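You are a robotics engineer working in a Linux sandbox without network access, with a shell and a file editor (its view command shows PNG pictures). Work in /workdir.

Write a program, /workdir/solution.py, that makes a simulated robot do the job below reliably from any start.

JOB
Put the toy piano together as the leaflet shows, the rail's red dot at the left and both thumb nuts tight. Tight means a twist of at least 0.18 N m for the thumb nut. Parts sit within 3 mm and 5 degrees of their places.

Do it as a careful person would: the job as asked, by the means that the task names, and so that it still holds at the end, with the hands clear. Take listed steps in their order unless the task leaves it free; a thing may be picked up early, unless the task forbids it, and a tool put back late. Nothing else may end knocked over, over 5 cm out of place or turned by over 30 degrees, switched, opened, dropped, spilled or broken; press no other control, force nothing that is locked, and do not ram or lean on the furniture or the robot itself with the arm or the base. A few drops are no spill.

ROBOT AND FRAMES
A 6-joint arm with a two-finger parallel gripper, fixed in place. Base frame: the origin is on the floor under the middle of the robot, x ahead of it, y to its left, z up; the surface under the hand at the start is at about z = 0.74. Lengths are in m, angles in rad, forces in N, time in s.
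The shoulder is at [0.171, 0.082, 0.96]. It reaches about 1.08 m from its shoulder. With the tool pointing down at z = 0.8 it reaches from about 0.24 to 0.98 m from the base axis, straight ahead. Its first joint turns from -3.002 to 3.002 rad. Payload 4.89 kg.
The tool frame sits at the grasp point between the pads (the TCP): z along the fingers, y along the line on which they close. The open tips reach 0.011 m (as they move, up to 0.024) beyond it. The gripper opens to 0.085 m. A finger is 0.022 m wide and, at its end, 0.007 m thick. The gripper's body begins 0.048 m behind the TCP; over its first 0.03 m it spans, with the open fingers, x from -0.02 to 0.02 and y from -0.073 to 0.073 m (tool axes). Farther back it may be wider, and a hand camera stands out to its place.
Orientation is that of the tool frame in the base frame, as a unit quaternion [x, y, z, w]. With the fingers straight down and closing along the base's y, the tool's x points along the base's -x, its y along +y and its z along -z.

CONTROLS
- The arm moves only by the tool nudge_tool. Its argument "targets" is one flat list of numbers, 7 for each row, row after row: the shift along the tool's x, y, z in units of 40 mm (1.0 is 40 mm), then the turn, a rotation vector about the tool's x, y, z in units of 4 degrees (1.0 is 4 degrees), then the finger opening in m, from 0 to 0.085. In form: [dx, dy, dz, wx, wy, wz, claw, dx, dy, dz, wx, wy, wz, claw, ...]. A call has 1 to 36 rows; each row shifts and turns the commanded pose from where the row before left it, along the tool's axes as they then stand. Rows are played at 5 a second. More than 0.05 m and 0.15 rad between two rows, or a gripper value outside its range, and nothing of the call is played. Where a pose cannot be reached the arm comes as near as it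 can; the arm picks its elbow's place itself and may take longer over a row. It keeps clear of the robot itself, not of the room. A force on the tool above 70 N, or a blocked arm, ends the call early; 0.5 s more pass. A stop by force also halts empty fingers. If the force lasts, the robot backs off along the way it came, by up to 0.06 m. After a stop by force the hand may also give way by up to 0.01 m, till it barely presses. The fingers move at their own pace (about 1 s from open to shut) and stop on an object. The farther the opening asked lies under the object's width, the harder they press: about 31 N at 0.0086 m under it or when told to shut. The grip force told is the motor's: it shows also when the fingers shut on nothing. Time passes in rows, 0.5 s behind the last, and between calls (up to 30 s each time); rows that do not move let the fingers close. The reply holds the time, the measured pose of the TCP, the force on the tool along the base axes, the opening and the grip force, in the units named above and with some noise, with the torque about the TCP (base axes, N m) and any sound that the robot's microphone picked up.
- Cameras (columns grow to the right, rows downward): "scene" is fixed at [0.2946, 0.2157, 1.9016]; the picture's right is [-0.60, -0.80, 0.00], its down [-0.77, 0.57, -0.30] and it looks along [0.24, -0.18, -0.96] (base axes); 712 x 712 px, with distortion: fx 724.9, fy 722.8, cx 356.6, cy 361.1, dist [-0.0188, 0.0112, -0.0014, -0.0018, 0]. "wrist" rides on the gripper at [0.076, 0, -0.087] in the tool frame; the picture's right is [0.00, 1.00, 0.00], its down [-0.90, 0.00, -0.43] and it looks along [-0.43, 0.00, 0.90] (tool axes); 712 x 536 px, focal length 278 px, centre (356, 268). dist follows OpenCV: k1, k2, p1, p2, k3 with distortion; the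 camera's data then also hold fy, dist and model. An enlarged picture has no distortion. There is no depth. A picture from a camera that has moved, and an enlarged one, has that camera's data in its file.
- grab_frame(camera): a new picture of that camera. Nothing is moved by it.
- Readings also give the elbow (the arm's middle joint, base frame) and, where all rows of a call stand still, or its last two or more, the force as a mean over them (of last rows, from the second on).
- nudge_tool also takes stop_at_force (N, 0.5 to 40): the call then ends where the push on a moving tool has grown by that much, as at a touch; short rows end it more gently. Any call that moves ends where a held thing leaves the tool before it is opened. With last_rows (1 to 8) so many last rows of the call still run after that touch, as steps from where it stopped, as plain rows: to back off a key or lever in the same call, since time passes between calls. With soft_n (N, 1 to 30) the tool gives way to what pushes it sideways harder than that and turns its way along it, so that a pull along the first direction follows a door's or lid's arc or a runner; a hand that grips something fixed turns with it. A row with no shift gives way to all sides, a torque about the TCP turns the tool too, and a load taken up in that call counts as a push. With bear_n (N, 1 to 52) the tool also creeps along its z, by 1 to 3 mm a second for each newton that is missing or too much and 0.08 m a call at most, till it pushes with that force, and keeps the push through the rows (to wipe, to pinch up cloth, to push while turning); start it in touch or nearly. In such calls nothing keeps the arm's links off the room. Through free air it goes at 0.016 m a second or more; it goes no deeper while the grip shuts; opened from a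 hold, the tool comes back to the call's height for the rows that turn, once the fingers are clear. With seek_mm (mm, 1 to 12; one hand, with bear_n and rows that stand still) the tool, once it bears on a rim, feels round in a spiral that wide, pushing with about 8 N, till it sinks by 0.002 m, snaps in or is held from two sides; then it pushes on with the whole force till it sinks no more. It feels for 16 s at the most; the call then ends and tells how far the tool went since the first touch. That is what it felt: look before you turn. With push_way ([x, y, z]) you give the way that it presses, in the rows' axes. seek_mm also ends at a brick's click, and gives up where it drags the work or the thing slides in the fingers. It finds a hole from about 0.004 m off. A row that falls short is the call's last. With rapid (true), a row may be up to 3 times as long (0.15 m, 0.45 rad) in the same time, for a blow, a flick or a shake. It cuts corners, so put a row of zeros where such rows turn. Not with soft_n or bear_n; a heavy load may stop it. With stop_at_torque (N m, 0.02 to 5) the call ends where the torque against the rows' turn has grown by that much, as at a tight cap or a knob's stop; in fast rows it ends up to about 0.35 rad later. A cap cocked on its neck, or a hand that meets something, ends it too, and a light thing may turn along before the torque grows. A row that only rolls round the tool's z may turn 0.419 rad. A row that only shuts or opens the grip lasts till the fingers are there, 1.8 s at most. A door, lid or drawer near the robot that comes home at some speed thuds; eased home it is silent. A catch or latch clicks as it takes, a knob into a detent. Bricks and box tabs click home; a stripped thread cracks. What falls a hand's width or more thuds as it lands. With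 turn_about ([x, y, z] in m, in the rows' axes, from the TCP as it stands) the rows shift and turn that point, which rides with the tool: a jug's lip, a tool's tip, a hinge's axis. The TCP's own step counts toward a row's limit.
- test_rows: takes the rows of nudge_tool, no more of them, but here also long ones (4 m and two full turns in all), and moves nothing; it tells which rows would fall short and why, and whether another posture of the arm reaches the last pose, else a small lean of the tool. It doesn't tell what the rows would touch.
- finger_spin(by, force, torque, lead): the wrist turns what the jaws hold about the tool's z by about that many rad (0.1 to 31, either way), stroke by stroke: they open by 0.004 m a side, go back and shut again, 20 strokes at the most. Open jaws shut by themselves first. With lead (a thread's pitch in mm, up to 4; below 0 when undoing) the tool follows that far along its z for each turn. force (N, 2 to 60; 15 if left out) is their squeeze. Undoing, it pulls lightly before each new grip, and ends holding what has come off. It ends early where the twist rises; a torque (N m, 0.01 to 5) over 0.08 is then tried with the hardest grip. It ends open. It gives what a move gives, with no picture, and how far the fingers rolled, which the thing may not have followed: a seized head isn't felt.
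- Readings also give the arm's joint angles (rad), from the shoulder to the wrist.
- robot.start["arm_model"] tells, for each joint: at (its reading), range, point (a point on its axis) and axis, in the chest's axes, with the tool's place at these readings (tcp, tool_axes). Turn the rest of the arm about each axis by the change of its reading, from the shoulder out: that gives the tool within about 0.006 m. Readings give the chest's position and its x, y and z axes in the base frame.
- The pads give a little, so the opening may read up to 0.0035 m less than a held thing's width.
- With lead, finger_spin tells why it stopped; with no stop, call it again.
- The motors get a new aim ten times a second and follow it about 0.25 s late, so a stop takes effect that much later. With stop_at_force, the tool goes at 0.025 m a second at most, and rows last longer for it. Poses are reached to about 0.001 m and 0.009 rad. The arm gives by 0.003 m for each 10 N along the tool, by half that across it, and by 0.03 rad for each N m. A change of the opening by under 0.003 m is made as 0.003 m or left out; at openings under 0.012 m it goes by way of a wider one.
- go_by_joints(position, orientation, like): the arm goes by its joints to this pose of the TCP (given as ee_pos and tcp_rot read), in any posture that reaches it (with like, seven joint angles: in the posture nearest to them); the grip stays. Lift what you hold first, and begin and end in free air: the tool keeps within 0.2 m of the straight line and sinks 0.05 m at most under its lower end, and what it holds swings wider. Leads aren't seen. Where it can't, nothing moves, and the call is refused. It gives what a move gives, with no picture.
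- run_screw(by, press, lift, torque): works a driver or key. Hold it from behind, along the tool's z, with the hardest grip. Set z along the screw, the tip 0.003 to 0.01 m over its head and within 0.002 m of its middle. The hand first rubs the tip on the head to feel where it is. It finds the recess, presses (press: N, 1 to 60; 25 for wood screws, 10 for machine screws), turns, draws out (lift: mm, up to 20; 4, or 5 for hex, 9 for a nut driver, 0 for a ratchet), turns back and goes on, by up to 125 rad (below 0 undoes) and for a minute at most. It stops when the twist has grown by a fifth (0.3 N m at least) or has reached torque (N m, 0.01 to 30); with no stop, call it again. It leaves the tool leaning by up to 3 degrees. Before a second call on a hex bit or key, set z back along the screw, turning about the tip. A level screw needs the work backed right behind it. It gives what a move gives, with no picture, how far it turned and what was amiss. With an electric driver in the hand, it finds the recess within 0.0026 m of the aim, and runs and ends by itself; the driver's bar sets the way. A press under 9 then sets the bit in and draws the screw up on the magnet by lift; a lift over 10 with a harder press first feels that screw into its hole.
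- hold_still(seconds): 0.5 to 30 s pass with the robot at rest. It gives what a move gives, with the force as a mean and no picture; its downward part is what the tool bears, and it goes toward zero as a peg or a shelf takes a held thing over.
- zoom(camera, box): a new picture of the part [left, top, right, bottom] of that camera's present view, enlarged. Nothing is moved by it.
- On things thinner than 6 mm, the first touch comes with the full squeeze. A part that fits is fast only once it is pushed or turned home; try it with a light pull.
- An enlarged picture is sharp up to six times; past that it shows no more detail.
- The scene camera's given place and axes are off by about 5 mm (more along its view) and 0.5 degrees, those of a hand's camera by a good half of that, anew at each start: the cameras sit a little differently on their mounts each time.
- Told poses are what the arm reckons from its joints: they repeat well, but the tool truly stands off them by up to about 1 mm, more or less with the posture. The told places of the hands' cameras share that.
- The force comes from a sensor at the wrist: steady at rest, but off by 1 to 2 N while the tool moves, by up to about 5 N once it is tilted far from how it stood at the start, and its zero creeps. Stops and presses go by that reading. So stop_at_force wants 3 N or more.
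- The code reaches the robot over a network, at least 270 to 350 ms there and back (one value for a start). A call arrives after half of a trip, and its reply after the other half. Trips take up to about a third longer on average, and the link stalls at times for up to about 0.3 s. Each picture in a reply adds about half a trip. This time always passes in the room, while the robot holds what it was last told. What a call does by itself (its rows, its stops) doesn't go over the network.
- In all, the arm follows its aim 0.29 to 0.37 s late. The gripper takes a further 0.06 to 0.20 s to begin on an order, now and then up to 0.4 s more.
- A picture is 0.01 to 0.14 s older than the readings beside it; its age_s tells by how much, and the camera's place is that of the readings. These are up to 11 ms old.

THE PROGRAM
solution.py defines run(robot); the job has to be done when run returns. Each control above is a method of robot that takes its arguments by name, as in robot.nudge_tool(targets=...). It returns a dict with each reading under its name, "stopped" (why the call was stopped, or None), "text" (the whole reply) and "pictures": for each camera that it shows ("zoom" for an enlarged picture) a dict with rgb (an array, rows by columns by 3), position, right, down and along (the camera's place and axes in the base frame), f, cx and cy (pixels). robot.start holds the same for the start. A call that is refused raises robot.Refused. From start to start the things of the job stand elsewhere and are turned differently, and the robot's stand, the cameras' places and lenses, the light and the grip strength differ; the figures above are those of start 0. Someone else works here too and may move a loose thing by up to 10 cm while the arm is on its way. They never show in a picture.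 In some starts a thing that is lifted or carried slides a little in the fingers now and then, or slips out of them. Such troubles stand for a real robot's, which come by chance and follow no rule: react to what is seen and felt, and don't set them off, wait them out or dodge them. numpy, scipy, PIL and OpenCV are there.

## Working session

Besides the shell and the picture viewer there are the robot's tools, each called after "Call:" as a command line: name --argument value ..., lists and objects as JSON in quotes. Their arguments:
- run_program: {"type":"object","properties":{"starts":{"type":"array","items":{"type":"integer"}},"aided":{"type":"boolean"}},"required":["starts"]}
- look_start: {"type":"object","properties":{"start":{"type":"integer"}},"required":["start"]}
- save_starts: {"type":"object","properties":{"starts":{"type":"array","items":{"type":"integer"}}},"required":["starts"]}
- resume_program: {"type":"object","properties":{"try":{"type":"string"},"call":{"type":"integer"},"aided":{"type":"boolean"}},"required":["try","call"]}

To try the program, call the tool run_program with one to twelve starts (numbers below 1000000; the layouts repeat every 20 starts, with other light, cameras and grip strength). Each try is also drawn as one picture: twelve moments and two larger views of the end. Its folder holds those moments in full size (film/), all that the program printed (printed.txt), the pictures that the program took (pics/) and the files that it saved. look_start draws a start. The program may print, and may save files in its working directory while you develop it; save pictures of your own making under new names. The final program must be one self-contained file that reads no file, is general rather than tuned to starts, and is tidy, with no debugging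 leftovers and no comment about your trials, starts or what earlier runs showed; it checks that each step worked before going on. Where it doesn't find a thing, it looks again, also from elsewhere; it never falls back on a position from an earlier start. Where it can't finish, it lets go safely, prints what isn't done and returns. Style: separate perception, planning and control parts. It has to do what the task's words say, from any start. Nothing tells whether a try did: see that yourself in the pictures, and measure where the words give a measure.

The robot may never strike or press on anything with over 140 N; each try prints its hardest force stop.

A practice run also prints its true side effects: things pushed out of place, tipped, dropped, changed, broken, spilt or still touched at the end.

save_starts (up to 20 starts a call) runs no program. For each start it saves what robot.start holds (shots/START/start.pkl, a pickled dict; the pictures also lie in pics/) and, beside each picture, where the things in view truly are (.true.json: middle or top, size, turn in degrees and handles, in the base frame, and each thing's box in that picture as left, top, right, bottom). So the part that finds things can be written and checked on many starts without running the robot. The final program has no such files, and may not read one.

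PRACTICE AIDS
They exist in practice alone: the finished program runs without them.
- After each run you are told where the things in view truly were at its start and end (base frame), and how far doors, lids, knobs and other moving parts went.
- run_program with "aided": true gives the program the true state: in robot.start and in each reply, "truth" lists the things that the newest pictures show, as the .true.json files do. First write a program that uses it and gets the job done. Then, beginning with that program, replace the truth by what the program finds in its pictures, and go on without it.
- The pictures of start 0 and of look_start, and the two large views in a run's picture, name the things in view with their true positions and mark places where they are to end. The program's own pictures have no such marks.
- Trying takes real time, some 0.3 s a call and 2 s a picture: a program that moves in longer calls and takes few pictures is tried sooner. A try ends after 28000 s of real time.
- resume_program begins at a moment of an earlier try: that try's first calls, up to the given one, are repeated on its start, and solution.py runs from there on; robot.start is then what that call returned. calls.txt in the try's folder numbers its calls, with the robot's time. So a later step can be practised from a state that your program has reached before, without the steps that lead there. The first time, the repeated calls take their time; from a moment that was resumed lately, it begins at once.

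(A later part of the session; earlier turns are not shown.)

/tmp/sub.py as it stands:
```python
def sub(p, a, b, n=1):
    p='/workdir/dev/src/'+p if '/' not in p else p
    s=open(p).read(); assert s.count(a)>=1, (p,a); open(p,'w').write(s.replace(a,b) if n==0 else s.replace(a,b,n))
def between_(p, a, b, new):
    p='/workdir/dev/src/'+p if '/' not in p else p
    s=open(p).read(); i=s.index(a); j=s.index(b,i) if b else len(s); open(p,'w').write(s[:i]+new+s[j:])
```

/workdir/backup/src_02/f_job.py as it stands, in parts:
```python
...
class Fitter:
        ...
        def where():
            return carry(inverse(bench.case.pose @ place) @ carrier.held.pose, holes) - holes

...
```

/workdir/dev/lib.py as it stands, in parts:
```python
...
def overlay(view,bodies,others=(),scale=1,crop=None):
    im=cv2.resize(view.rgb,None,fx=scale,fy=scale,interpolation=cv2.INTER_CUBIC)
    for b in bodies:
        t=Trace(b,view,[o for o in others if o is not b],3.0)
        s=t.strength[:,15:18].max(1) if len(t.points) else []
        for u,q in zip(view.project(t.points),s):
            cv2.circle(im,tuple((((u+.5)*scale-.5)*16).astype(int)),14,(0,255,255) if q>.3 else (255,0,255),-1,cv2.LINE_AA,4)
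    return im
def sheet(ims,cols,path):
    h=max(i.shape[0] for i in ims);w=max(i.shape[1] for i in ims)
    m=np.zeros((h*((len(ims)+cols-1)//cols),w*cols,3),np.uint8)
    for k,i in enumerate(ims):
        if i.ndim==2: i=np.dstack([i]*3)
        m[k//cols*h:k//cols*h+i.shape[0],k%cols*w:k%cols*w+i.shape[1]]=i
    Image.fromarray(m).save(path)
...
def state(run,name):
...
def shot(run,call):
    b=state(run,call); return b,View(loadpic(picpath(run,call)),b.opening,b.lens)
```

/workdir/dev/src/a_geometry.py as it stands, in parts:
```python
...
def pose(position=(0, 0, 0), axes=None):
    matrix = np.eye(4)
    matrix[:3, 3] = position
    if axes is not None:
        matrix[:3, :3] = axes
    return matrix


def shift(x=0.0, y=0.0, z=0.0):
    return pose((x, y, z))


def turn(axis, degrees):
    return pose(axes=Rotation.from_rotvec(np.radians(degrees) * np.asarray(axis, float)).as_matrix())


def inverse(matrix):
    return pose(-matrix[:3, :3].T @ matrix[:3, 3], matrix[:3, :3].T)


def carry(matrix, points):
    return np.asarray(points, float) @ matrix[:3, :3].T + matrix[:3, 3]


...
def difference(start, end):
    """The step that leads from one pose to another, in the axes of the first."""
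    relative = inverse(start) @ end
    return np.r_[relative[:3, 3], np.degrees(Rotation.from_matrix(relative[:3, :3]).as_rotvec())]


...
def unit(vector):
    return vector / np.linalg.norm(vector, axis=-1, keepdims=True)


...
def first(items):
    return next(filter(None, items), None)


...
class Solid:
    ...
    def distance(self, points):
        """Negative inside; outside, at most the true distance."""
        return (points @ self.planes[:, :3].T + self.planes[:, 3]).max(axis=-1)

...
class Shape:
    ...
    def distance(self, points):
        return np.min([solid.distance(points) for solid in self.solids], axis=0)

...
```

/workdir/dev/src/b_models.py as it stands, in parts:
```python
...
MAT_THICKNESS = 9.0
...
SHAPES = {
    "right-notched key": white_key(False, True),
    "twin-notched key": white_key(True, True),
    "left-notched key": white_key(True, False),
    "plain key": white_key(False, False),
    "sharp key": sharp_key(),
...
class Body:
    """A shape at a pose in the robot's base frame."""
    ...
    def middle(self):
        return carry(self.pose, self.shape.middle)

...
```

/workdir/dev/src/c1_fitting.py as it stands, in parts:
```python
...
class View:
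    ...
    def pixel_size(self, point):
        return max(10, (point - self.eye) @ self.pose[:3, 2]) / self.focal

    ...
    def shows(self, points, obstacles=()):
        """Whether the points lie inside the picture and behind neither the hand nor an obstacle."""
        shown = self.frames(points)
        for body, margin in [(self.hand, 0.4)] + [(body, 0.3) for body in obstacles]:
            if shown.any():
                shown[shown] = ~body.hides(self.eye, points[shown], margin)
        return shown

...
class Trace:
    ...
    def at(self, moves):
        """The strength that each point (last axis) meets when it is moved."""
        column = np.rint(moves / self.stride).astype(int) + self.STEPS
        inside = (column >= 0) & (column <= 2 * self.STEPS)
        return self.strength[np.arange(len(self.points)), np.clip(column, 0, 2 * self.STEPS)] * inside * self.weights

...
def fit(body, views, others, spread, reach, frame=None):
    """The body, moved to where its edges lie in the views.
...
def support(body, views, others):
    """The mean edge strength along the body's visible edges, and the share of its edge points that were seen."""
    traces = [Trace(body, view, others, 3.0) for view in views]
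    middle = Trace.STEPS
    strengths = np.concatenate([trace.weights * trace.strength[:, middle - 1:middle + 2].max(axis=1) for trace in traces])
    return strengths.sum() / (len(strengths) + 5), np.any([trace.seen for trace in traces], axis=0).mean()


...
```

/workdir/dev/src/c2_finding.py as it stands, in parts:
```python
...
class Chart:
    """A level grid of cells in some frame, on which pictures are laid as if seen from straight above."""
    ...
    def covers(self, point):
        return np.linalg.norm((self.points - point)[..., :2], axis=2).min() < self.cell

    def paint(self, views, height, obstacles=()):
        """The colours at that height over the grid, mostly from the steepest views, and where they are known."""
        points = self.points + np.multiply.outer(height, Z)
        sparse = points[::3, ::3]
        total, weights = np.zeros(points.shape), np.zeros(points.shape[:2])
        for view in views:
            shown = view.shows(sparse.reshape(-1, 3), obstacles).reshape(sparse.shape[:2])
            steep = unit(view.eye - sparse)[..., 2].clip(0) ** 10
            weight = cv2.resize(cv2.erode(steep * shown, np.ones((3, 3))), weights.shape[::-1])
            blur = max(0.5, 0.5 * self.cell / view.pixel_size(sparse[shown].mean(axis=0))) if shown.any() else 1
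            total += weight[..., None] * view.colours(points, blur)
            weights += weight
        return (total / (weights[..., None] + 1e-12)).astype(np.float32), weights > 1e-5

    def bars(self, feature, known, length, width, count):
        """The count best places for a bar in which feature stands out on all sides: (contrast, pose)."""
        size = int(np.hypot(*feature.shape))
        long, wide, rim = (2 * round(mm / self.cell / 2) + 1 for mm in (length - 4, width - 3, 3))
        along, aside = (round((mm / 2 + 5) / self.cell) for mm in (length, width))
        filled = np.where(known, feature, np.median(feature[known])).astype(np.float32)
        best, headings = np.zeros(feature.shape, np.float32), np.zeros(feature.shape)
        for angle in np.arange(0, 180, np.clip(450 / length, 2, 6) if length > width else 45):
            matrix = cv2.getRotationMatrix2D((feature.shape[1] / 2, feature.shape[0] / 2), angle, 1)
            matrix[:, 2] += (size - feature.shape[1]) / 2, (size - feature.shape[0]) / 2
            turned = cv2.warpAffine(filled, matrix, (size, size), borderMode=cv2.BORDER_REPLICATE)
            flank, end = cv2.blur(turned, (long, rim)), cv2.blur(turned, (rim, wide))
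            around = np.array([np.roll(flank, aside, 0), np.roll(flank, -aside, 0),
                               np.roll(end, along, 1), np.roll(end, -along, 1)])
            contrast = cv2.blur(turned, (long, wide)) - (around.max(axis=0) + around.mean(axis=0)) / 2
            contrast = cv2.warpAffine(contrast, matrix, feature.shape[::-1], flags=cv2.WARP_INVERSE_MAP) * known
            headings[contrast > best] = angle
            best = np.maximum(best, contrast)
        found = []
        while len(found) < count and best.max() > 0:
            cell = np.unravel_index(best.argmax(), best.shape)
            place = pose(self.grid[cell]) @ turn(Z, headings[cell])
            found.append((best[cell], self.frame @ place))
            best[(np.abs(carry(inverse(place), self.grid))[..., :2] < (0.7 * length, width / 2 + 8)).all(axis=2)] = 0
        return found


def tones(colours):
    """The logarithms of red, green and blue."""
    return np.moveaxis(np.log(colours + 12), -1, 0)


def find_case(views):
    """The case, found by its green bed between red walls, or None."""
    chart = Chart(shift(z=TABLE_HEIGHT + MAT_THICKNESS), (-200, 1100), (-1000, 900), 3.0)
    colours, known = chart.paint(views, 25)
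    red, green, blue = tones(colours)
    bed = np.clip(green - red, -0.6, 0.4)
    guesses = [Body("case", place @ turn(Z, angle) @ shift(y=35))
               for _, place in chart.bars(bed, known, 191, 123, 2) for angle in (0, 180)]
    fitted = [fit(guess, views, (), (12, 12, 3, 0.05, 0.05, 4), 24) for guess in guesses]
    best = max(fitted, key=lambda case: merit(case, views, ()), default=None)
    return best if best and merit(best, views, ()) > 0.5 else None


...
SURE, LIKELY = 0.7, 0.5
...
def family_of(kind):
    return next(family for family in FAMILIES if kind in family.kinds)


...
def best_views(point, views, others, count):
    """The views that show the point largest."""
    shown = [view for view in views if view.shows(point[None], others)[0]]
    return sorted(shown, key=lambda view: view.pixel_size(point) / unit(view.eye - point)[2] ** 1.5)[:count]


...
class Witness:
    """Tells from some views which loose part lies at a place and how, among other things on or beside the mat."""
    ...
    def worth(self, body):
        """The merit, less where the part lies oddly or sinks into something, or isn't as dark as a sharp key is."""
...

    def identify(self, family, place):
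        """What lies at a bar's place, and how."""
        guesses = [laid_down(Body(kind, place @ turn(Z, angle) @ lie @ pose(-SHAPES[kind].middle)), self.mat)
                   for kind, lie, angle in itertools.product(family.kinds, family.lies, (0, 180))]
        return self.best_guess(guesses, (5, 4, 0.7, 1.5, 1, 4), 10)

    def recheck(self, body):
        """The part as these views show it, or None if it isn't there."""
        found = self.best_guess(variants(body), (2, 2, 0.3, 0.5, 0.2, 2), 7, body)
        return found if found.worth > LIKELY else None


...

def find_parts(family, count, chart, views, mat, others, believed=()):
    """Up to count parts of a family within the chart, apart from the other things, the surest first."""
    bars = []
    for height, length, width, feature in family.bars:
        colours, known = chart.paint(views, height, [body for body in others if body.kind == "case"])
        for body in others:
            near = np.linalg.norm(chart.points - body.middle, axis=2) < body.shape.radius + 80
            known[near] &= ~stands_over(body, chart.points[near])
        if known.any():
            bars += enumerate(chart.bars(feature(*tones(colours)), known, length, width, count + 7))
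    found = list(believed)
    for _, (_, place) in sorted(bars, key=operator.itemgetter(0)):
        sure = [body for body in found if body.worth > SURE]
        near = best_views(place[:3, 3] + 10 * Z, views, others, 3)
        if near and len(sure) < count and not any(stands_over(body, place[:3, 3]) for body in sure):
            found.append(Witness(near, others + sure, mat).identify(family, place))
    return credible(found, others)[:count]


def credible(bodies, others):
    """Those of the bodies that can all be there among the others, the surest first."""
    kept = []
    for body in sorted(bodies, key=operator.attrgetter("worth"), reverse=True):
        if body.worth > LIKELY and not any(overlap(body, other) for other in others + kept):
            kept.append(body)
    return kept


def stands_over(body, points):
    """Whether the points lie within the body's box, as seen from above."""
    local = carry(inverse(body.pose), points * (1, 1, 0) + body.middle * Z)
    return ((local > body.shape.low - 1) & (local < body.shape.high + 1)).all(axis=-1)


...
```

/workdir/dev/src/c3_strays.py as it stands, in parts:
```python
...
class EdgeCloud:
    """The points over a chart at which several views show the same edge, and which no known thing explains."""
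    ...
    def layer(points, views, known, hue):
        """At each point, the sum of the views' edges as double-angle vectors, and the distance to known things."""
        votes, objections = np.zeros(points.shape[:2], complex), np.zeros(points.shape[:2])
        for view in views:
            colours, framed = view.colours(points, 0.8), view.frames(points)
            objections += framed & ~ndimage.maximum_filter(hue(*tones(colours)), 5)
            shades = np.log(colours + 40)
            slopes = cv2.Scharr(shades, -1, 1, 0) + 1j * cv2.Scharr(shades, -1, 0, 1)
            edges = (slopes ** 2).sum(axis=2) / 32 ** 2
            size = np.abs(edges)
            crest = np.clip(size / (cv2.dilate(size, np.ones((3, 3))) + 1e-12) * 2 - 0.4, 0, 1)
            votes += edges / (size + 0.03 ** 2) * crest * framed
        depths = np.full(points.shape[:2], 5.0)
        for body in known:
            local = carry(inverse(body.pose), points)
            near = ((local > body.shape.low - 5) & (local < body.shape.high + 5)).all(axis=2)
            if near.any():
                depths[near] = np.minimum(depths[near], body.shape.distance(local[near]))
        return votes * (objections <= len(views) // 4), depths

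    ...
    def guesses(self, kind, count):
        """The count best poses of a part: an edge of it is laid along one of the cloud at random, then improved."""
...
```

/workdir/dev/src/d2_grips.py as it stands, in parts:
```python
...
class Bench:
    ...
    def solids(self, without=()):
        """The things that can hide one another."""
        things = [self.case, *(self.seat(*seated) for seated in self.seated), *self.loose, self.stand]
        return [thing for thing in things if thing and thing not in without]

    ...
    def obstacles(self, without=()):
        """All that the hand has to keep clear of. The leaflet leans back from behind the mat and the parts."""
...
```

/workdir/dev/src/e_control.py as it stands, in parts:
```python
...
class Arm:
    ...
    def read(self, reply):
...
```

View /tmp/a.png

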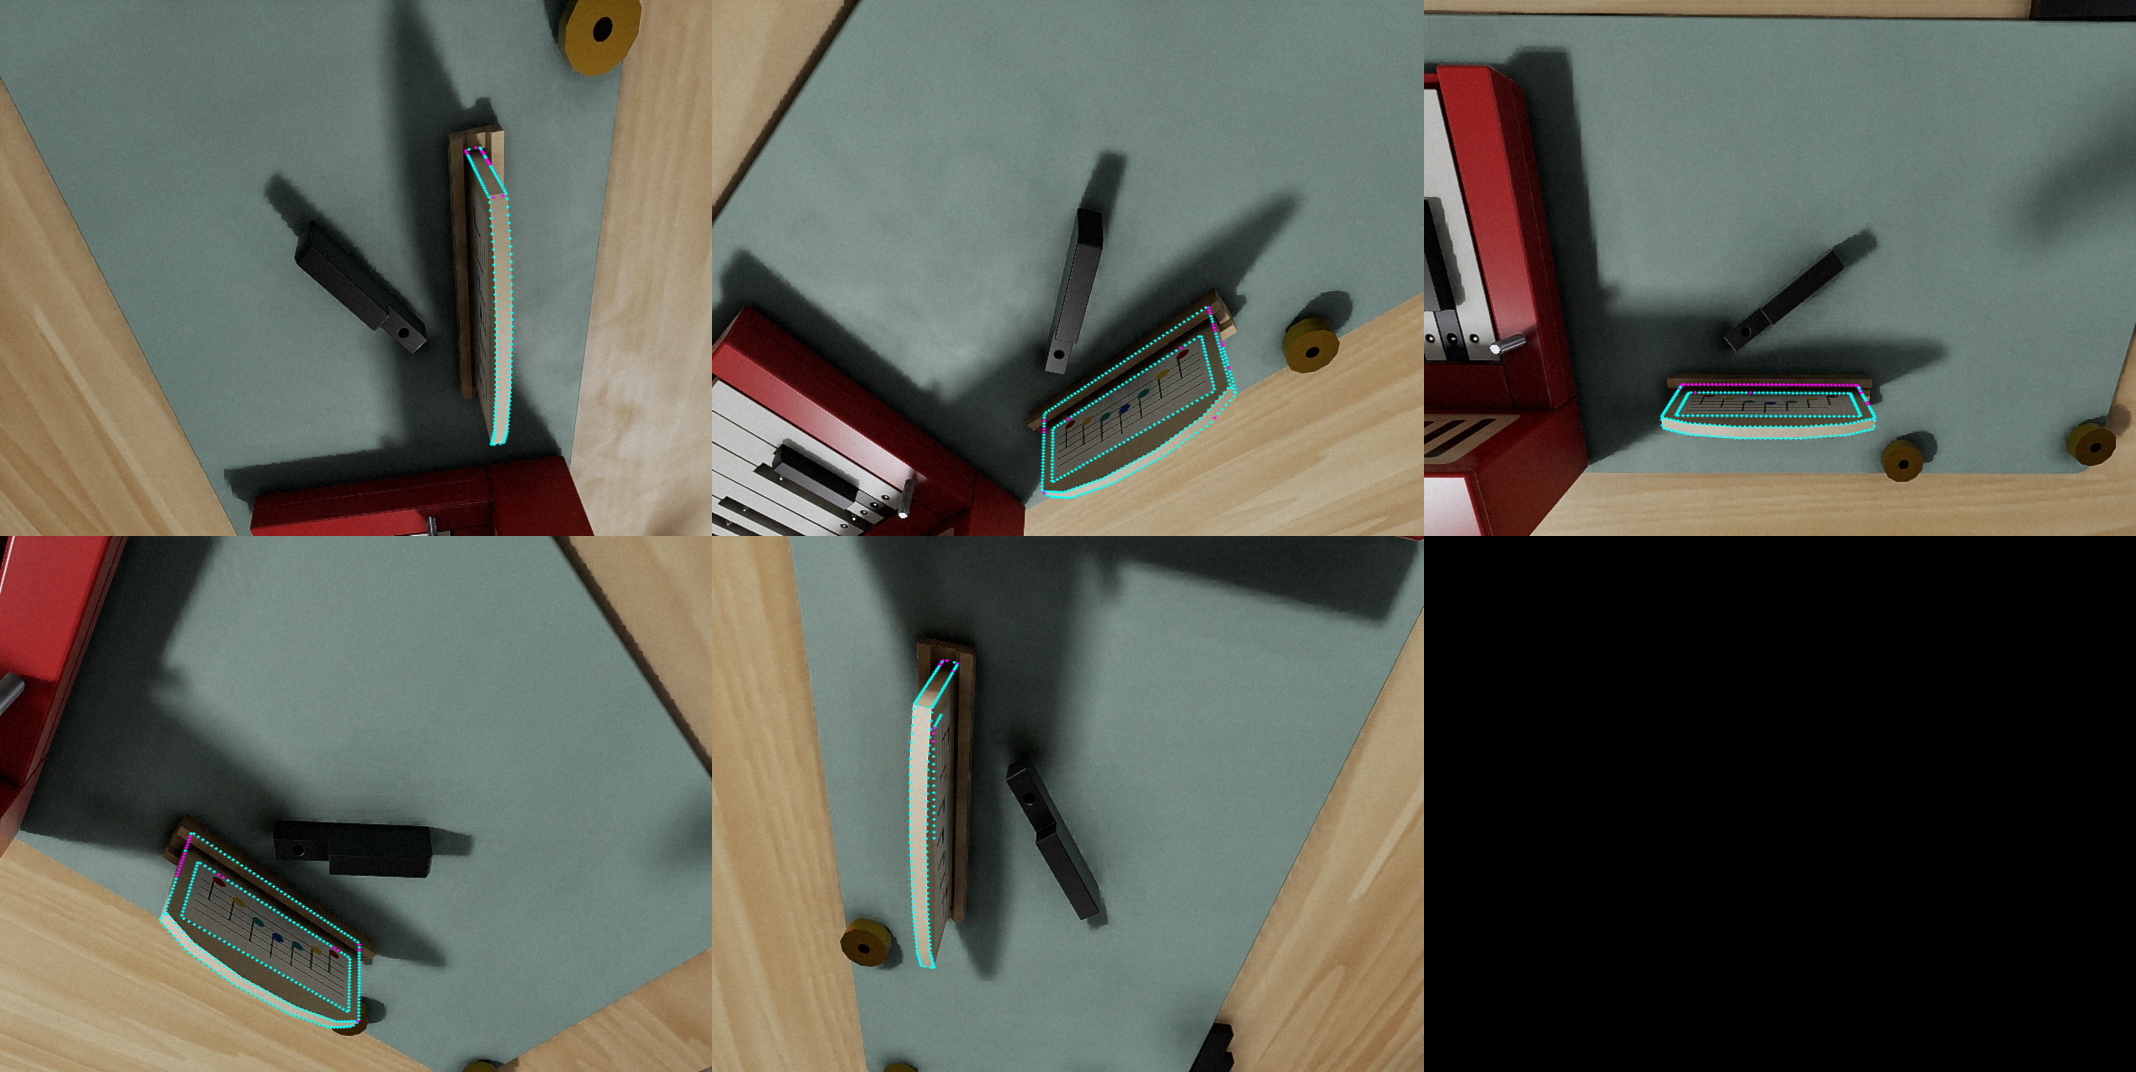

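```bash
cd /workdir; cat > /tmp/t31.py <<'E'
exec(open('/workdir/dev/lib.py').read())
run='027_start307'
b=state(run,390); views=[shot(run,c)[1] for c in (382,384,386,388,390)]
ground=b.case.pose@shift(-244,-9); span=(-180,180); chart=Chart(ground,span,span,1.5)
fam=family_of('sharp key'); others=b.solids()
T=Body('sharp key',shift(775,-313,763)@turn(Z,173)@pose(-SHAPES['sharp key'].middle))
W=Witness(views,others,b.mat)
print('truth',carry(inverse(b.case.pose),T.middle))
t=W.recheck(T); print('recheck',t and (t.worth,difference(T.pose,t.pose)))
t=fit(T,views,others,(2,2,1,1,1,2),6); print(support(t,views,others),W.worth(t),difference(T.pose,t.pose))
for v in views: print(support(t,[v],others))
ims=[]
for height,length,width,feature in fam.bars:
    colours,known=chart.paint(views,height,[b.case])
    for body in others:
        near=np.linalg.norm(chart.points-body.middle,axis=2)<body.shape.radius+80
        known[near]&=~stands_over(body,chart.points[near])
    f=feature(*tones(colours)); ims+=[cv2.resize(np.clip(f*200*known,0,255).astype(np.uint8),None,fx=2,fy=2)]
    for c,pl in chart.bars(f,known,length,width,4):
        d=difference(pose(T.middle,T.pose[:3,:3])@turn(Z,90),pl)
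        s=''
        if np.linalg.norm(d[:2])<40:
            x=Witness(best_views(pl[:3,3]+10*Z,views,others,3),others,b.mat).identify(fam,pl); s=(x.worth,difference(T.pose,x.pose))
        print(height,round(c,2),d,s)
sheet(ims+[overlay(v,[t]) for v in views[:3]],3,'/tmp/a.png')
known=[x for x in b.obstacles() if x.kind!='leaflet']
cloud=EdgeCloud(chart,150 if chart.covers(b.case.middle) else 80,views,known,fam.hue)
print(len(cloud.cells),(T.distance(carry(cloud.corner,cloud.cell*cloud.cells))<3).sum())
for g in cloud.guesses('sharp key',12): print(difference(T.pose,g.pose))
E
python3 /tmp/t31.py
```

```text
truth [-246.33   -3.83   13.49]
recheck (np.float64(0.7758603854256584), array([ 0.3 , -0.99,  0.49,  0.05,  0.23, -0.36]))
(np.float64(0.7349211008039735), np.float64(0.896774193548387)) 0.7749211008039736 [ 0.3  -1.03  0.59  0.02  0.26 -0.35]
(np.float64(0.7030502561149189), np.float64(0.6387096774193548))
(np.float64(0.8012822674832536), np.float64(0.4774193548387097))
(np.float64(0.6646119852235897), np.float64(0.4032258064516129))
(np.float64(0.6614287533437059), np.float64(0.632258064516129))
(np.float64(0.7610071754211072), np.float64(0.667741935483871))
14 0.56 [  45.35 -123.72  -13.4    -0.04    0.01   64.06] 
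14 0.52 [-174.23  -24.78  -13.5    -0.03    0.04  136.06] 
14 0.48 [ 11.07  32.35 -13.5   -0.03  -0.02 -19.94] (np.float64(0.09748546689829518), array([-23.49,   8.48,  -0.04,   0.2 ,  -0.18, -22.24]))
14 0.46 [ 79.74 -82.06 -13.42  -0.04  -0.    34.06] 
12 0.53 [  43.51 -126.08  -13.4    -0.04    0.01   68.63] 
12 0.46 [  7.52  35.12 -13.5   -0.03  -0.02 -20.18] (np.float64(0.05367126014609877), array([-26.35,   5.88,  -0.25,  -0.04,  -0.17, -20.25]))
12 0.42 [ 26.95  -0.95 -13.48  -0.03  -0.01   9.42] (np.float64(0.2058904312054981), array([  8.85,  26.22,   5.24,   9.07, -89.65,   8.8 ]))
12 0.4 [ 78.55 -81.13 -13.42  -0.04  -0.    33.11] 
6 0.52 [  38.63 -129.89  -13.4    -0.04    0.01   70.06] 
6 0.42 [ 35.89  -4.12 -13.48  -0.04  -0.01  10.06] (np.float64(0.0892942838240475), array([   7.45,  -13.89,   -0.04,    0.08,   -0.02, -169.39]))
6 0.42 [  0.42  40.65 -13.51  -0.03  -0.01 -13.94] 
6 0.42 [-25.8    2.14 -13.49  -0.03  -0.02 -25.94] (np.float64(0.24588572882515677), array([  7.78, -27.2 ,  -0.39,  -0.14,  -0.09, -21.22]))
2644 142
[-52.3  -58.3    7.8  -81.54  26.93 122.  ]
[-50.57 -55.04   7.04 -58.43  16.92 130.71]
[-59.95 -68.99   7.92 -78.55  25.85 123.85]
[-46.68 -51.74   8.03 -78.97  26.12 124.5 ]
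[-58.51 -68.27   7.05 -63.56  17.22 128.89]
[-65.49 -76.56   6.68 -62.21  16.95 129.06]
[-30.85 -30.21   7.85 -22.48 -65.92 -32.52]
[-35.16 -36.26   6.51 -21.8  -62.93 -33.85]
[-20.19 -12.68   7.58 -19.32 -63.61 -29.97]
[-41.22  -1.44  17.64  35.84 105.99 -24.64]
[-27.5  -25.17   7.72 -20.32 -62.18 -32.31]
[-43.55 -48.57   7.27 -62.32  15.98 130.62]
```

View /tmp/a.png

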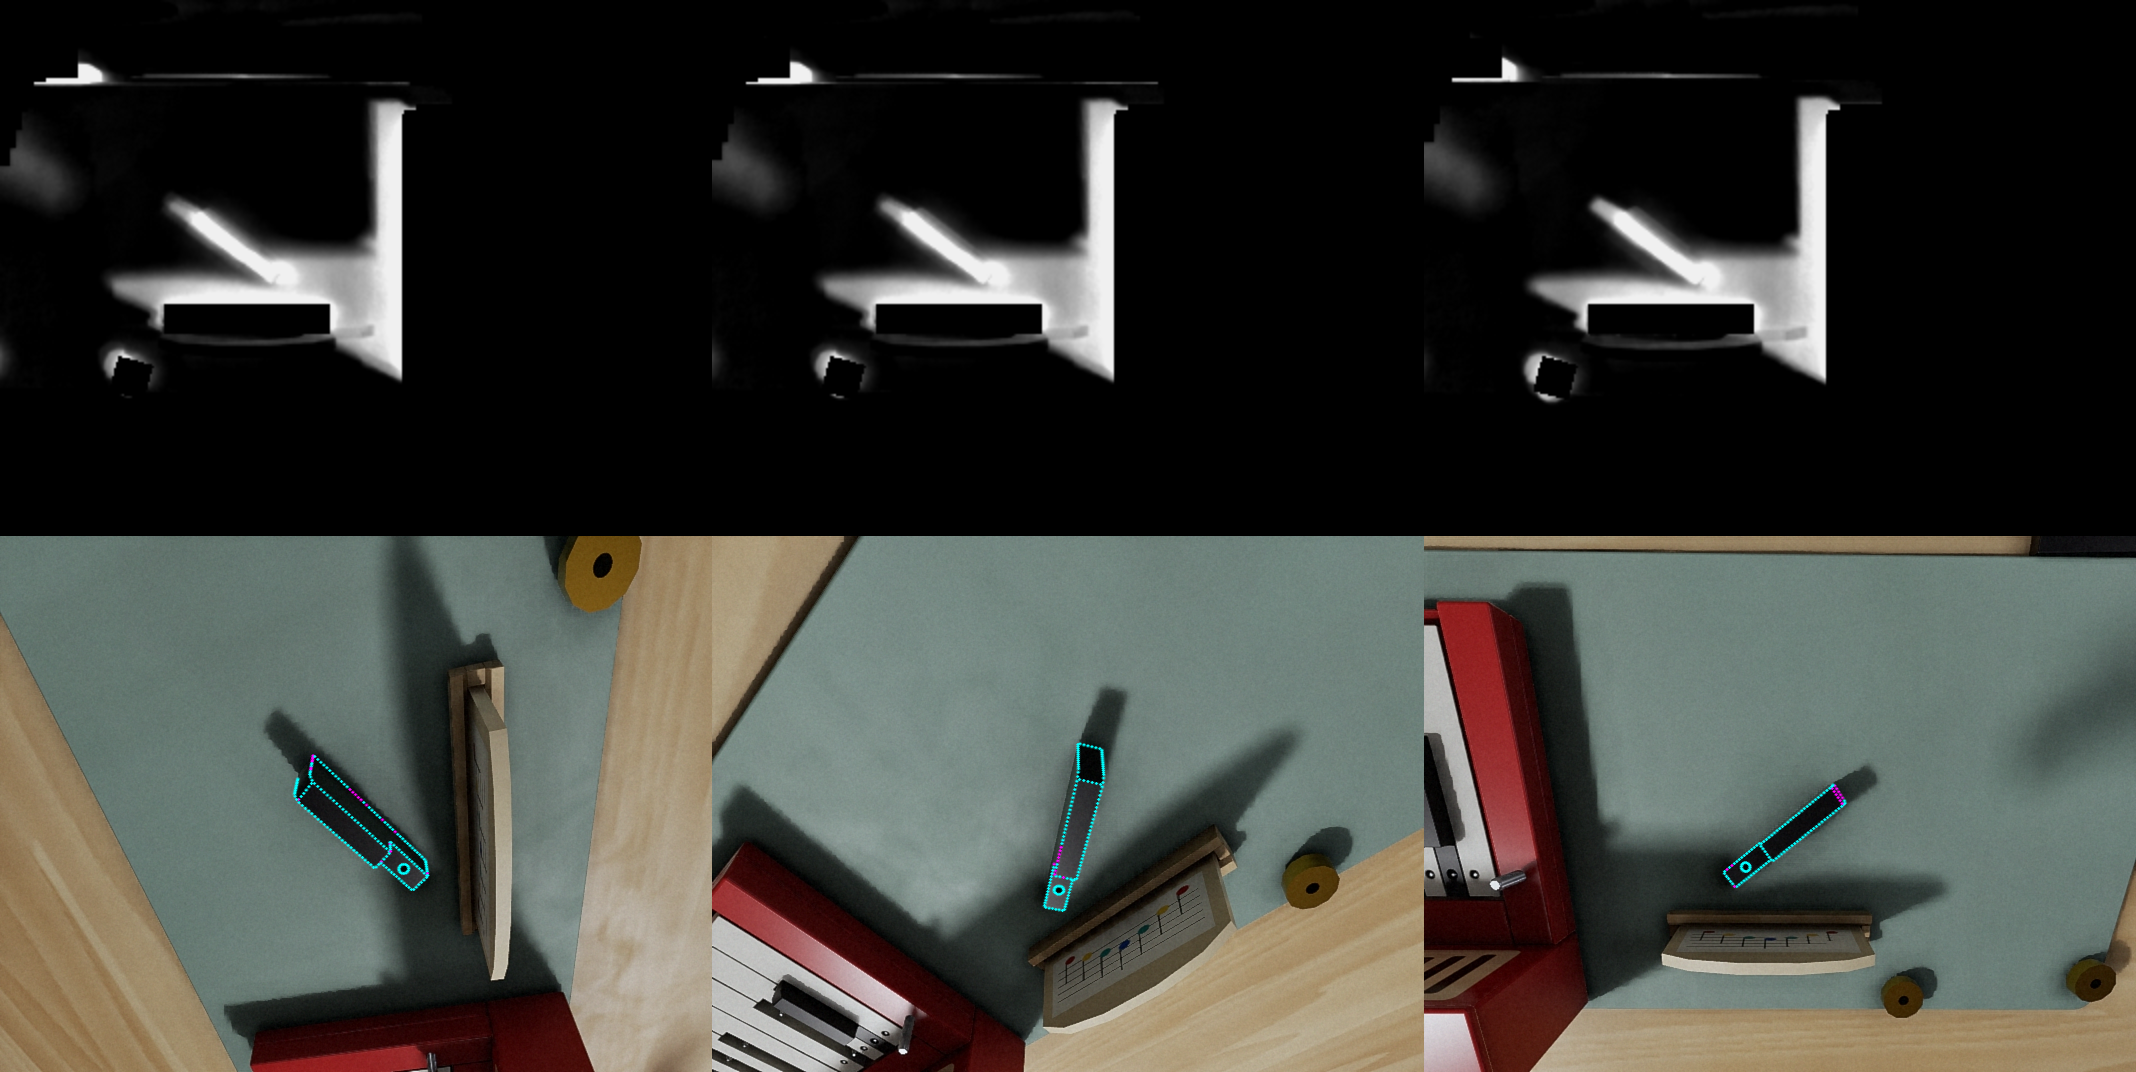

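```bash
cd /workdir/dev; python3 - <<'E'
exec(open('/tmp/sub.py').read())
between_('c2_finding.py','    def paint(self','    def bars(self','''    def paint(self, views, height, obstacles=(), look=np.float32):
        """What look makes of the colours at that height, mostly from the steepest views, and where they are known."""
        points = self.points + np.multiply.outer(height, Z)
        sparse = points[::3, ::3]
        total, weights = np.zeros((1, 1, 1)), np.zeros(points.shape[:2])
        for view in views:
            shown = view.shows(sparse.reshape(-1, 3), obstacles).reshape(sparse.shape[:2])
            steep = unit(view.eye - sparse)[..., 2].clip(0) ** 10
            weight = cv2.resize(cv2.erode(steep * shown, np.ones((3, 3))), weights.shape[::-1])
            blur = max(0.5, 0.5 * self.cell / view.pixel_size(sparse[shown].mean(axis=0))) if shown.any() else 1
            total = total + weight[..., None] * look(view.colours(points, blur))
            weights += weight
        return (total / (weights[..., None] + 1e-12)).astype(np.float32), weights > 1e-5

    def uncovered(self, bodies):
        """The cells over which none of the bodies stands."""
        free = np.ones(self.points.shape[:2], bool)
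        for body in bodies:
            near = np.linalg.norm(self.points - body.middle, axis=2) < body.shape.radius + 80
            free[near] &= ~stands_over(body, self.points[near])
        return free

    def peaks(self, scores, headings, length, width, count):
        """The cells and poses of the count best scores, no two of them within one bar."""
        found = []
        while len(found) < count and scores.max() > 0:
            cell = np.unravel_index(scores.argmax(), scores.shape)
            place = pose(self.grid[cell]) @ turn(Z, headings[cell])
            found.append((cell, self.frame @ place))
            scores[(np.abs(carry(inverse(place), self.grid))[..., :2] < (0.7 * length, width / 2 + 8)).all(axis=2)] = 0
        return [place for _, place in found]

    def outlines(self, edges_at, free, lying, count):
        """The count best places for a part that lies so about the origin, by the edges round its top faces."""
        points, along = carry(lying.pose, lying.shape.points), lying.shape.along @ lying.pose[:3, :3].T
        on_top = (lying.shape.normals @ lying.pose[2, :3]).max(axis=1) > 0.99
        heights = np.rint(points[:, 2] - points[:, 2].min())
        reach = int(lying.shape.radius / self.cell) + 1
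        best, headings = np.zeros(free.shape), np.zeros(free.shape)
        for angle in range(0, 360, 5):
            cells = np.rint(carry(turn(Z, angle), points)[:, 1::-1] / self.cell).astype(int) + reach
            across = -(carry(turn(Z, angle), along) @ (1, 1j, 0)) ** 2
            score = np.zeros(free.shape)
            for height in np.unique(heights[on_top]):
                level = on_top & (heights == height)
                for edges, part in zip(cv2.split(edges_at(height)), (across.real, across.imag)):
                    kernel = np.zeros((2 * reach + 1, 2 * reach + 1), np.float32)
                    np.add.at(kernel, tuple(cells[level].T), part[level])
                    score += cv2.filter2D(edges, -1, kernel) * free
            headings[score > best] = angle
            best = np.maximum(best, score)
        return self.peaks(best, headings, 2 * lying.shape.radius, 0, count)

''')
between_('c2_finding.py','''        found = []
        while len(found) < count and best.max() > 0:''','def find_case','''        return self.peaks(best, headings, length, width, count)


def tones(colours):
    """The logarithms of red, green and blue."""
    return np.moveaxis(np.log(colours + 12), -1, 0)


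def edge_field(colours):
    """At each cell, the way across its edge as a complex number of twice that angle, of size 1 if it is distinct."""
    shades = np.log(colours + 40)
    slopes = cv2.Scharr(shades, -1, 1, 0) + 1j * cv2.Scharr(shades, -1, 0, 1)
    edges = (slopes ** 2).sum(axis=2) / 32 ** 2
    size = np.abs(edges)
    crest = np.clip(size / (cv2.dilate(size, np.ones((3, 3))) + 1e-12) * 2 - 0.4, 0, 1)
    return edges / (size + 0.03 ** 2) * crest


''')
sub('c2_finding.py','''        """The cells and poses of the count best scores, no two of them within one bar."""''','''        """The poses of the count best scores, no two of them within one bar."""''')
sub('c2_finding.py','found.append((cell, self.frame @ place))','found.append(self.frame @ place)')
sub('c2_finding.py','        return [place for _, place in found]\n','        return found\n')
sub('c2_finding.py','stands out on all sides: (contrast, pose)."""','stands out on all sides."""')
sub('c2_finding.py','for _, place in chart.bars(bed, known, 191, 123, 2)','for place in chart.bars(bed, known, 191, 123, 2)')
between_('c2_finding.py','def find_parts','def credible','''def by_bars(family, count, chart, views, others):
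    """Places at which a part of the family may lie, going by its colour, the likeliest first."""
    ranked = []
    for height, length, width, feature in family.bars:
        colours, known = chart.paint(views, height, [body for body in others if body.kind == "case"])
        known &= chart.uncovered(others)
        if known.any():
            ranked += enumerate(chart.bars(feature(*tones(colours)), known, length, width, count))
    return [(place, family.lies) for _, place in sorted(ranked, key=operator.itemgetter(0))]


def by_outlines(family, count, chart, views, others, mat):
    """Places at which a part of the family may lie, and how, going by its edges. Shadows don't mislead this."""
    floor = np.where(stands_over(mat, chart.points), 0, -MAT_THICKNESS)

    def look(colours):
        edges = edge_field(colours) * ndimage.maximum_filter(family.hue(*tones(colours)), 5)
        return cv2.GaussianBlur(np.dstack([edges.real, edges.imag]), (0, 0), 0.7)

    @functools.cache
    def edges_at(height):
        return chart.paint(views, floor + height, [body for body in others if body.kind == "case"], look)[0]

    kind, ranked = family.kinds[0], []
    for lie in family.lies:
        places = chart.outlines(edges_at, chart.uncovered(others), Body(kind, lie @ pose(-SHAPES[kind].middle)), count)
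        ranked += enumerate((place, [lie]) for place in places)
    return [guess for _, guess in sorted(ranked, key=operator.itemgetter(0))]


def find_parts(family, count, chart, views, mat, others, believed=()):
    """Up to count parts of a family within the chart, apart from the other things, the surest first."""
    def sure():
        return [body for body in found if body.worth > SURE]

    def look_into(guesses):
        for place, lies in guesses:
            near = best_views(place[:3, 3] + 10 * Z, views, others, 3)
            if near and len(sure()) < count and not any(stands_over(body, place[:3, 3]) for body in sure()):
                found.append(Witness(near, others + sure(), mat).identify(family.kinds, lies, place))

    found = list(believed)
    look_into(by_bars(family, count + 7, chart, views, others))
    if "sharp key" in family.kinds and len(sure()) < count:
        look_into(by_outlines(family, count + 2, chart, views, others + sure(), mat))
    return credible(found, others)[:count]


''')
sub('c2_finding.py','''    def identify(self, family, place):
        """What lies at a bar's place, and how."""''','''    def identify(self, kinds, lies, place):
        """Which of the kinds lies at a bar's place, and how."""''')
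sub('c2_finding.py','itertools.product(family.kinds, family.lies, (0, 180))]','itertools.product(kinds, lies, (0, 180))]')
between_('c3_strays.py','            shades = np.log(colours + 40)','        depths = np.full','''            votes += edge_field(colours) * framed
''')
E
cat > /tmp/t31.py <<'E'
exec(open('/workdir/dev/lib.py').read())
run='027_start307'
T=[Body('sharp key',shift(*p)) for p in ((775,-313,763),(786,-101,745),(235,-530,745),(216,-698,763))]
fam=family_of('sharp key')
for calls,ch in ((range(382,391,2),((-244,-9),(-180,180),(-180,180))),(range(392,415,2),((0,0),(-580,580),(-340,170))),(range(436,445,2),((-190,70),(-180,180),(-180,180))),(range(446,455,2),((-240,-80),(-180,180),(-180,180)))):
    b=state(run,calls[-1]); views=[shot(run,c)[1] for c in calls]
    b.loose=[x for x in b.loose if x.kind!='sharp key']
    chart=Chart(b.case.pose@shift(*ch[0]),ch[1],ch[2],1.5); others=b.solids()
    t=time.time(); G=by_outlines(fam,6,chart,views,others,b.mat); print('time',time.time()-t)
    for k,(pl,lies) in enumerate(G):
        d=[np.linalg.norm((pl[:3,3]-x.pose[:3,3])[:2]) for x in T]
        if min(d)<20: print(' ',k//3,k%3,np.argmin(d),round(min(d),1))
    t=time.time(); F=find_parts(fam,4,chart,views,b.mat,others); print('time',time.time()-t,[(round(f.worth,2),f.middle.round()) for f in F])
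E
python3 /tmp/t31.py
```

```text
time 2.0643069744110107
  0 0 0 0.9
  1 1 0 11.4
  2 2 0 17.4
time 26.921867609024048 [(np.float64(0.77), array([ 775., -312.,  764.]))]
time 10.349865198135376
  0 1 1 0.8
  0 2 2 0.8
  1 0 0 1.8
  5 0 3 1.1
time 28.551252365112305 [(np.float64(0.8), array([ 216., -698.,  763.])), (np.float64(0.76), array([ 775., -312.,  763.])), (np.float64(0.74), array([ 235., -530.,  746.])), (np.float64(0.71), array([ 786., -100.,  745.]))]
time 2.1728579998016357
  0 0 0 1.4
  1 2 0 20.0
time 24.984562397003174 [(np.float64(0.78), array([ 775., -312.,  763.]))]
time 2.131744384765625
  2 1 1 0.9
  3 0 0 1.7
time 26.60981583595276 [(np.float64(0.79), array([ 775., -312.,  763.])), (np.float64(0.76), array([ 786., -100.,  746.]))]
```

```bash
cd /workdir; cat > /tmp/t32.py <<'E'
exec(open('/workdir/dev/lib.py').read())
run='027_start307'
fam=family_of('sharp key'); ims=[]
for calls,ch in ((range(392,415,2),((0,0),(-580,580),(-340,170))),(range(446,455,2),((-240,-80),(-180,180),(-180,180)))):
    b=state(run,calls[-1]); views=[shot(run,c)[1] for c in calls]
    b.loose=[x for x in b.loose if x.kind!='sharp key']
    chart=Chart(b.case.pose@shift(*ch[0]),ch[1],ch[2],1.5); others=b.solids()
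    G=by_outlines(fam,6,chart,views,others,b.mat)
    im=cv2.resize(np.clip(chart.paint(views,14)[0],0,255).astype(np.uint8),None,fx=2,fy=2)
    for k,(pl,lies) in enumerate(G):
        P=(carry(inverse(chart.frame)@pl,[(-37,0,0),(37,0,0)])[:,:2]-chart.grid[0,0,:2])/1.5*2
        col=[(255,0,0),(0,255,0),(0,128,255)][k%3]
        cv2.line(im,tuple(P[0].astype(int)),tuple(P[1].astype(int)),col,1); cv2.putText(im,str(k//3),tuple(P[0].astype(int)),0,.6,col,2)
    ims.append(im)
sheet(ims,1,'/tmp/a.png')
E
python3 /tmp/t32.py
```

```text
(no output)
```

View /tmp/a.png

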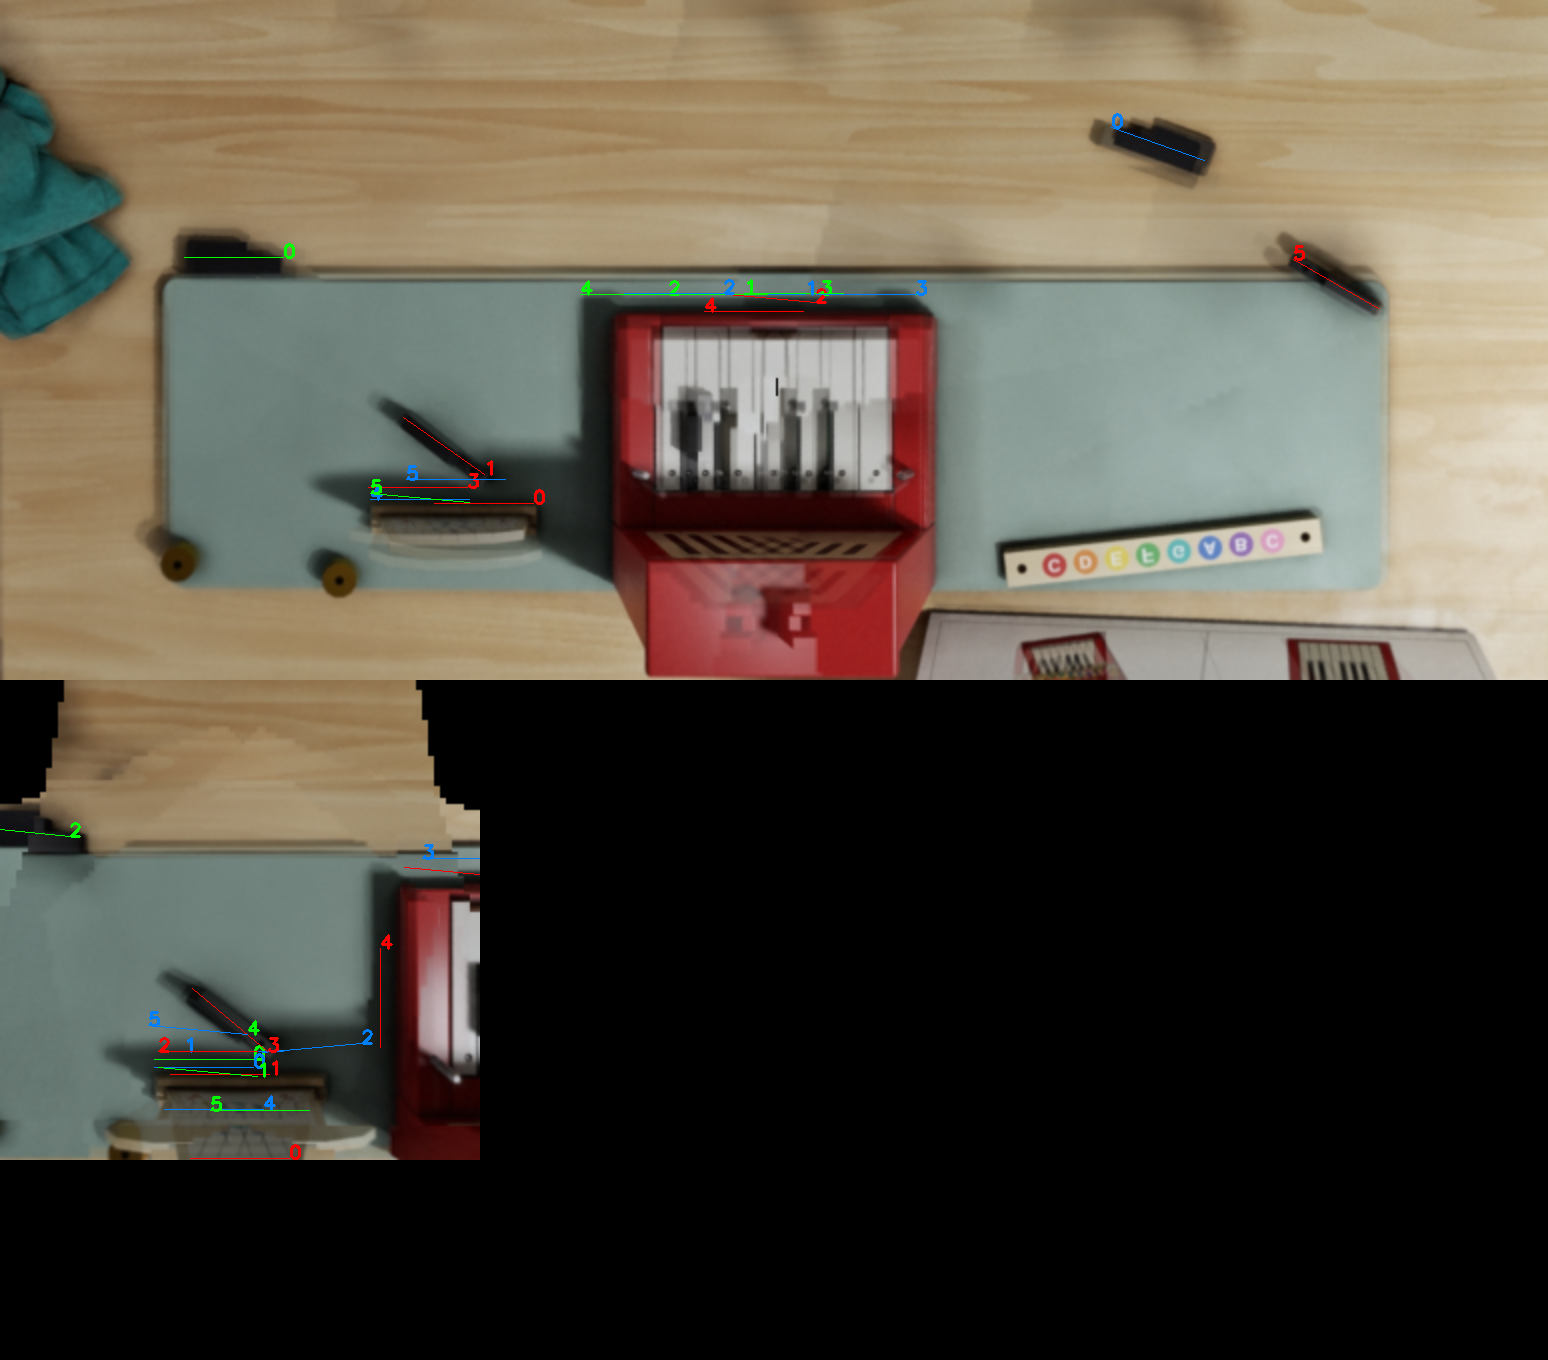

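```bash
cd /workdir/dev; python3 - <<'E'
exec(open('/tmp/sub.py').read())
between_('c2_finding.py','    def outlines(self','    def bars(self','''    def outlines(self, layer_at, lying, count):
        """The count best places for a part that lies so about the origin, by the edges round its top faces.

        For a height over the part's foot, layer_at gives the two parts of the edge field and where the hue is right.
        """
        points, along = carry(lying.pose, lying.shape.points), lying.shape.along @ lying.pose[:3, :3].T
        on_top = (lying.shape.normals @ lying.pose[2, :3]).max(axis=1) > 0.99
        heights, reach = np.rint(points[:, 2] - points[:, 2].min()), int(lying.shape.radius / self.cell) + 1

        def gathered(channel, offsets, weights):
            total = 0
            for height in np.unique(heights[on_top]):
                level, kernel = on_top & (heights == height), np.zeros((2 * reach + 1, 2 * reach + 1), np.float32)
                np.add.at(kernel, tuple(np.rint(offsets[level, 1::-1] / self.cell).astype(int).T + reach), weights[level])
                total = total + cv2.filter2D(layer_at(height)[channel], -1, kernel)
            return total

        best, headings = np.zeros((2, *self.points.shape[:2]))
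        for angle in range(0, 360, 5):
            rim, across = carry(turn(Z, angle), points), -(carry(turn(Z, angle), along) @ (1, 1j, 0)) ** 2
            score = gathered(0, rim, across.real) + gathered(1, rim, across.imag)
            score *= gathered(2, 0.7 * rim, np.abs(across))
            headings[score > best] = angle
            best = np.maximum(best, score)
        return self.peaks(best, headings, 2 * lying.shape.radius, 0, count)

''')
between_('c2_finding.py','def by_outlines','def find_parts','''def by_outlines(family, count, chart, views, others, mat):
    """Places at which a part of the family may lie, and how, going by its edges. Shadows don't mislead this."""
    floor = np.where(stands_over(mat, chart.points), 0, -MAT_THICKNESS)
    free = ndimage.minimum_filter(chart.uncovered(others), 3)

    def look(colours):
        tinted = family.hue(*tones(colours))
        edges = edge_field(colours) * ndimage.maximum_filter(tinted, 5)
        return cv2.GaussianBlur(np.dstack([edges.real, edges.imag, tinted]), (0, 0), 0.7)

    @functools.cache
    def layer_at(height):
        return cv2.split(chart.paint(views, floor + height, others, look)[0] * free[..., None])

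    kind, ranked = family.kinds[0], []
    for lie in family.lies:
        places = chart.outlines(layer_at, Body(kind, lie @ pose(-SHAPES[kind].middle)), count)
        ranked += enumerate((place, [lie]) for place in places)
    return [guess for _, guess in sorted(ranked, key=operator.itemgetter(0))]


''')
E
sed -i 's/^    t=time.time(); F=find_parts.*$//' /tmp/t31.py; python3 /tmp/t31.py; python3 /tmp/t32.py
```

```text
time 2.3387627601623535
  0 0 0 0.9
  2 1 0 12.8
time 11.334274291992188
  0 0 0 2.7
  0 1 1 0.8
  0 2 2 0.8
  1 1 2 0.8
  1 2 1 0.9
  2 0 3 1.1
time 2.6150496006011963
  0 0 0 1.4
time 2.5007050037384033
  0 0 0 1.7
  0 1 1 0.9
  0 2 1 15.9
  2 0 1 14.0
  3 1 0 10.8
  5 0 1 3.5
```

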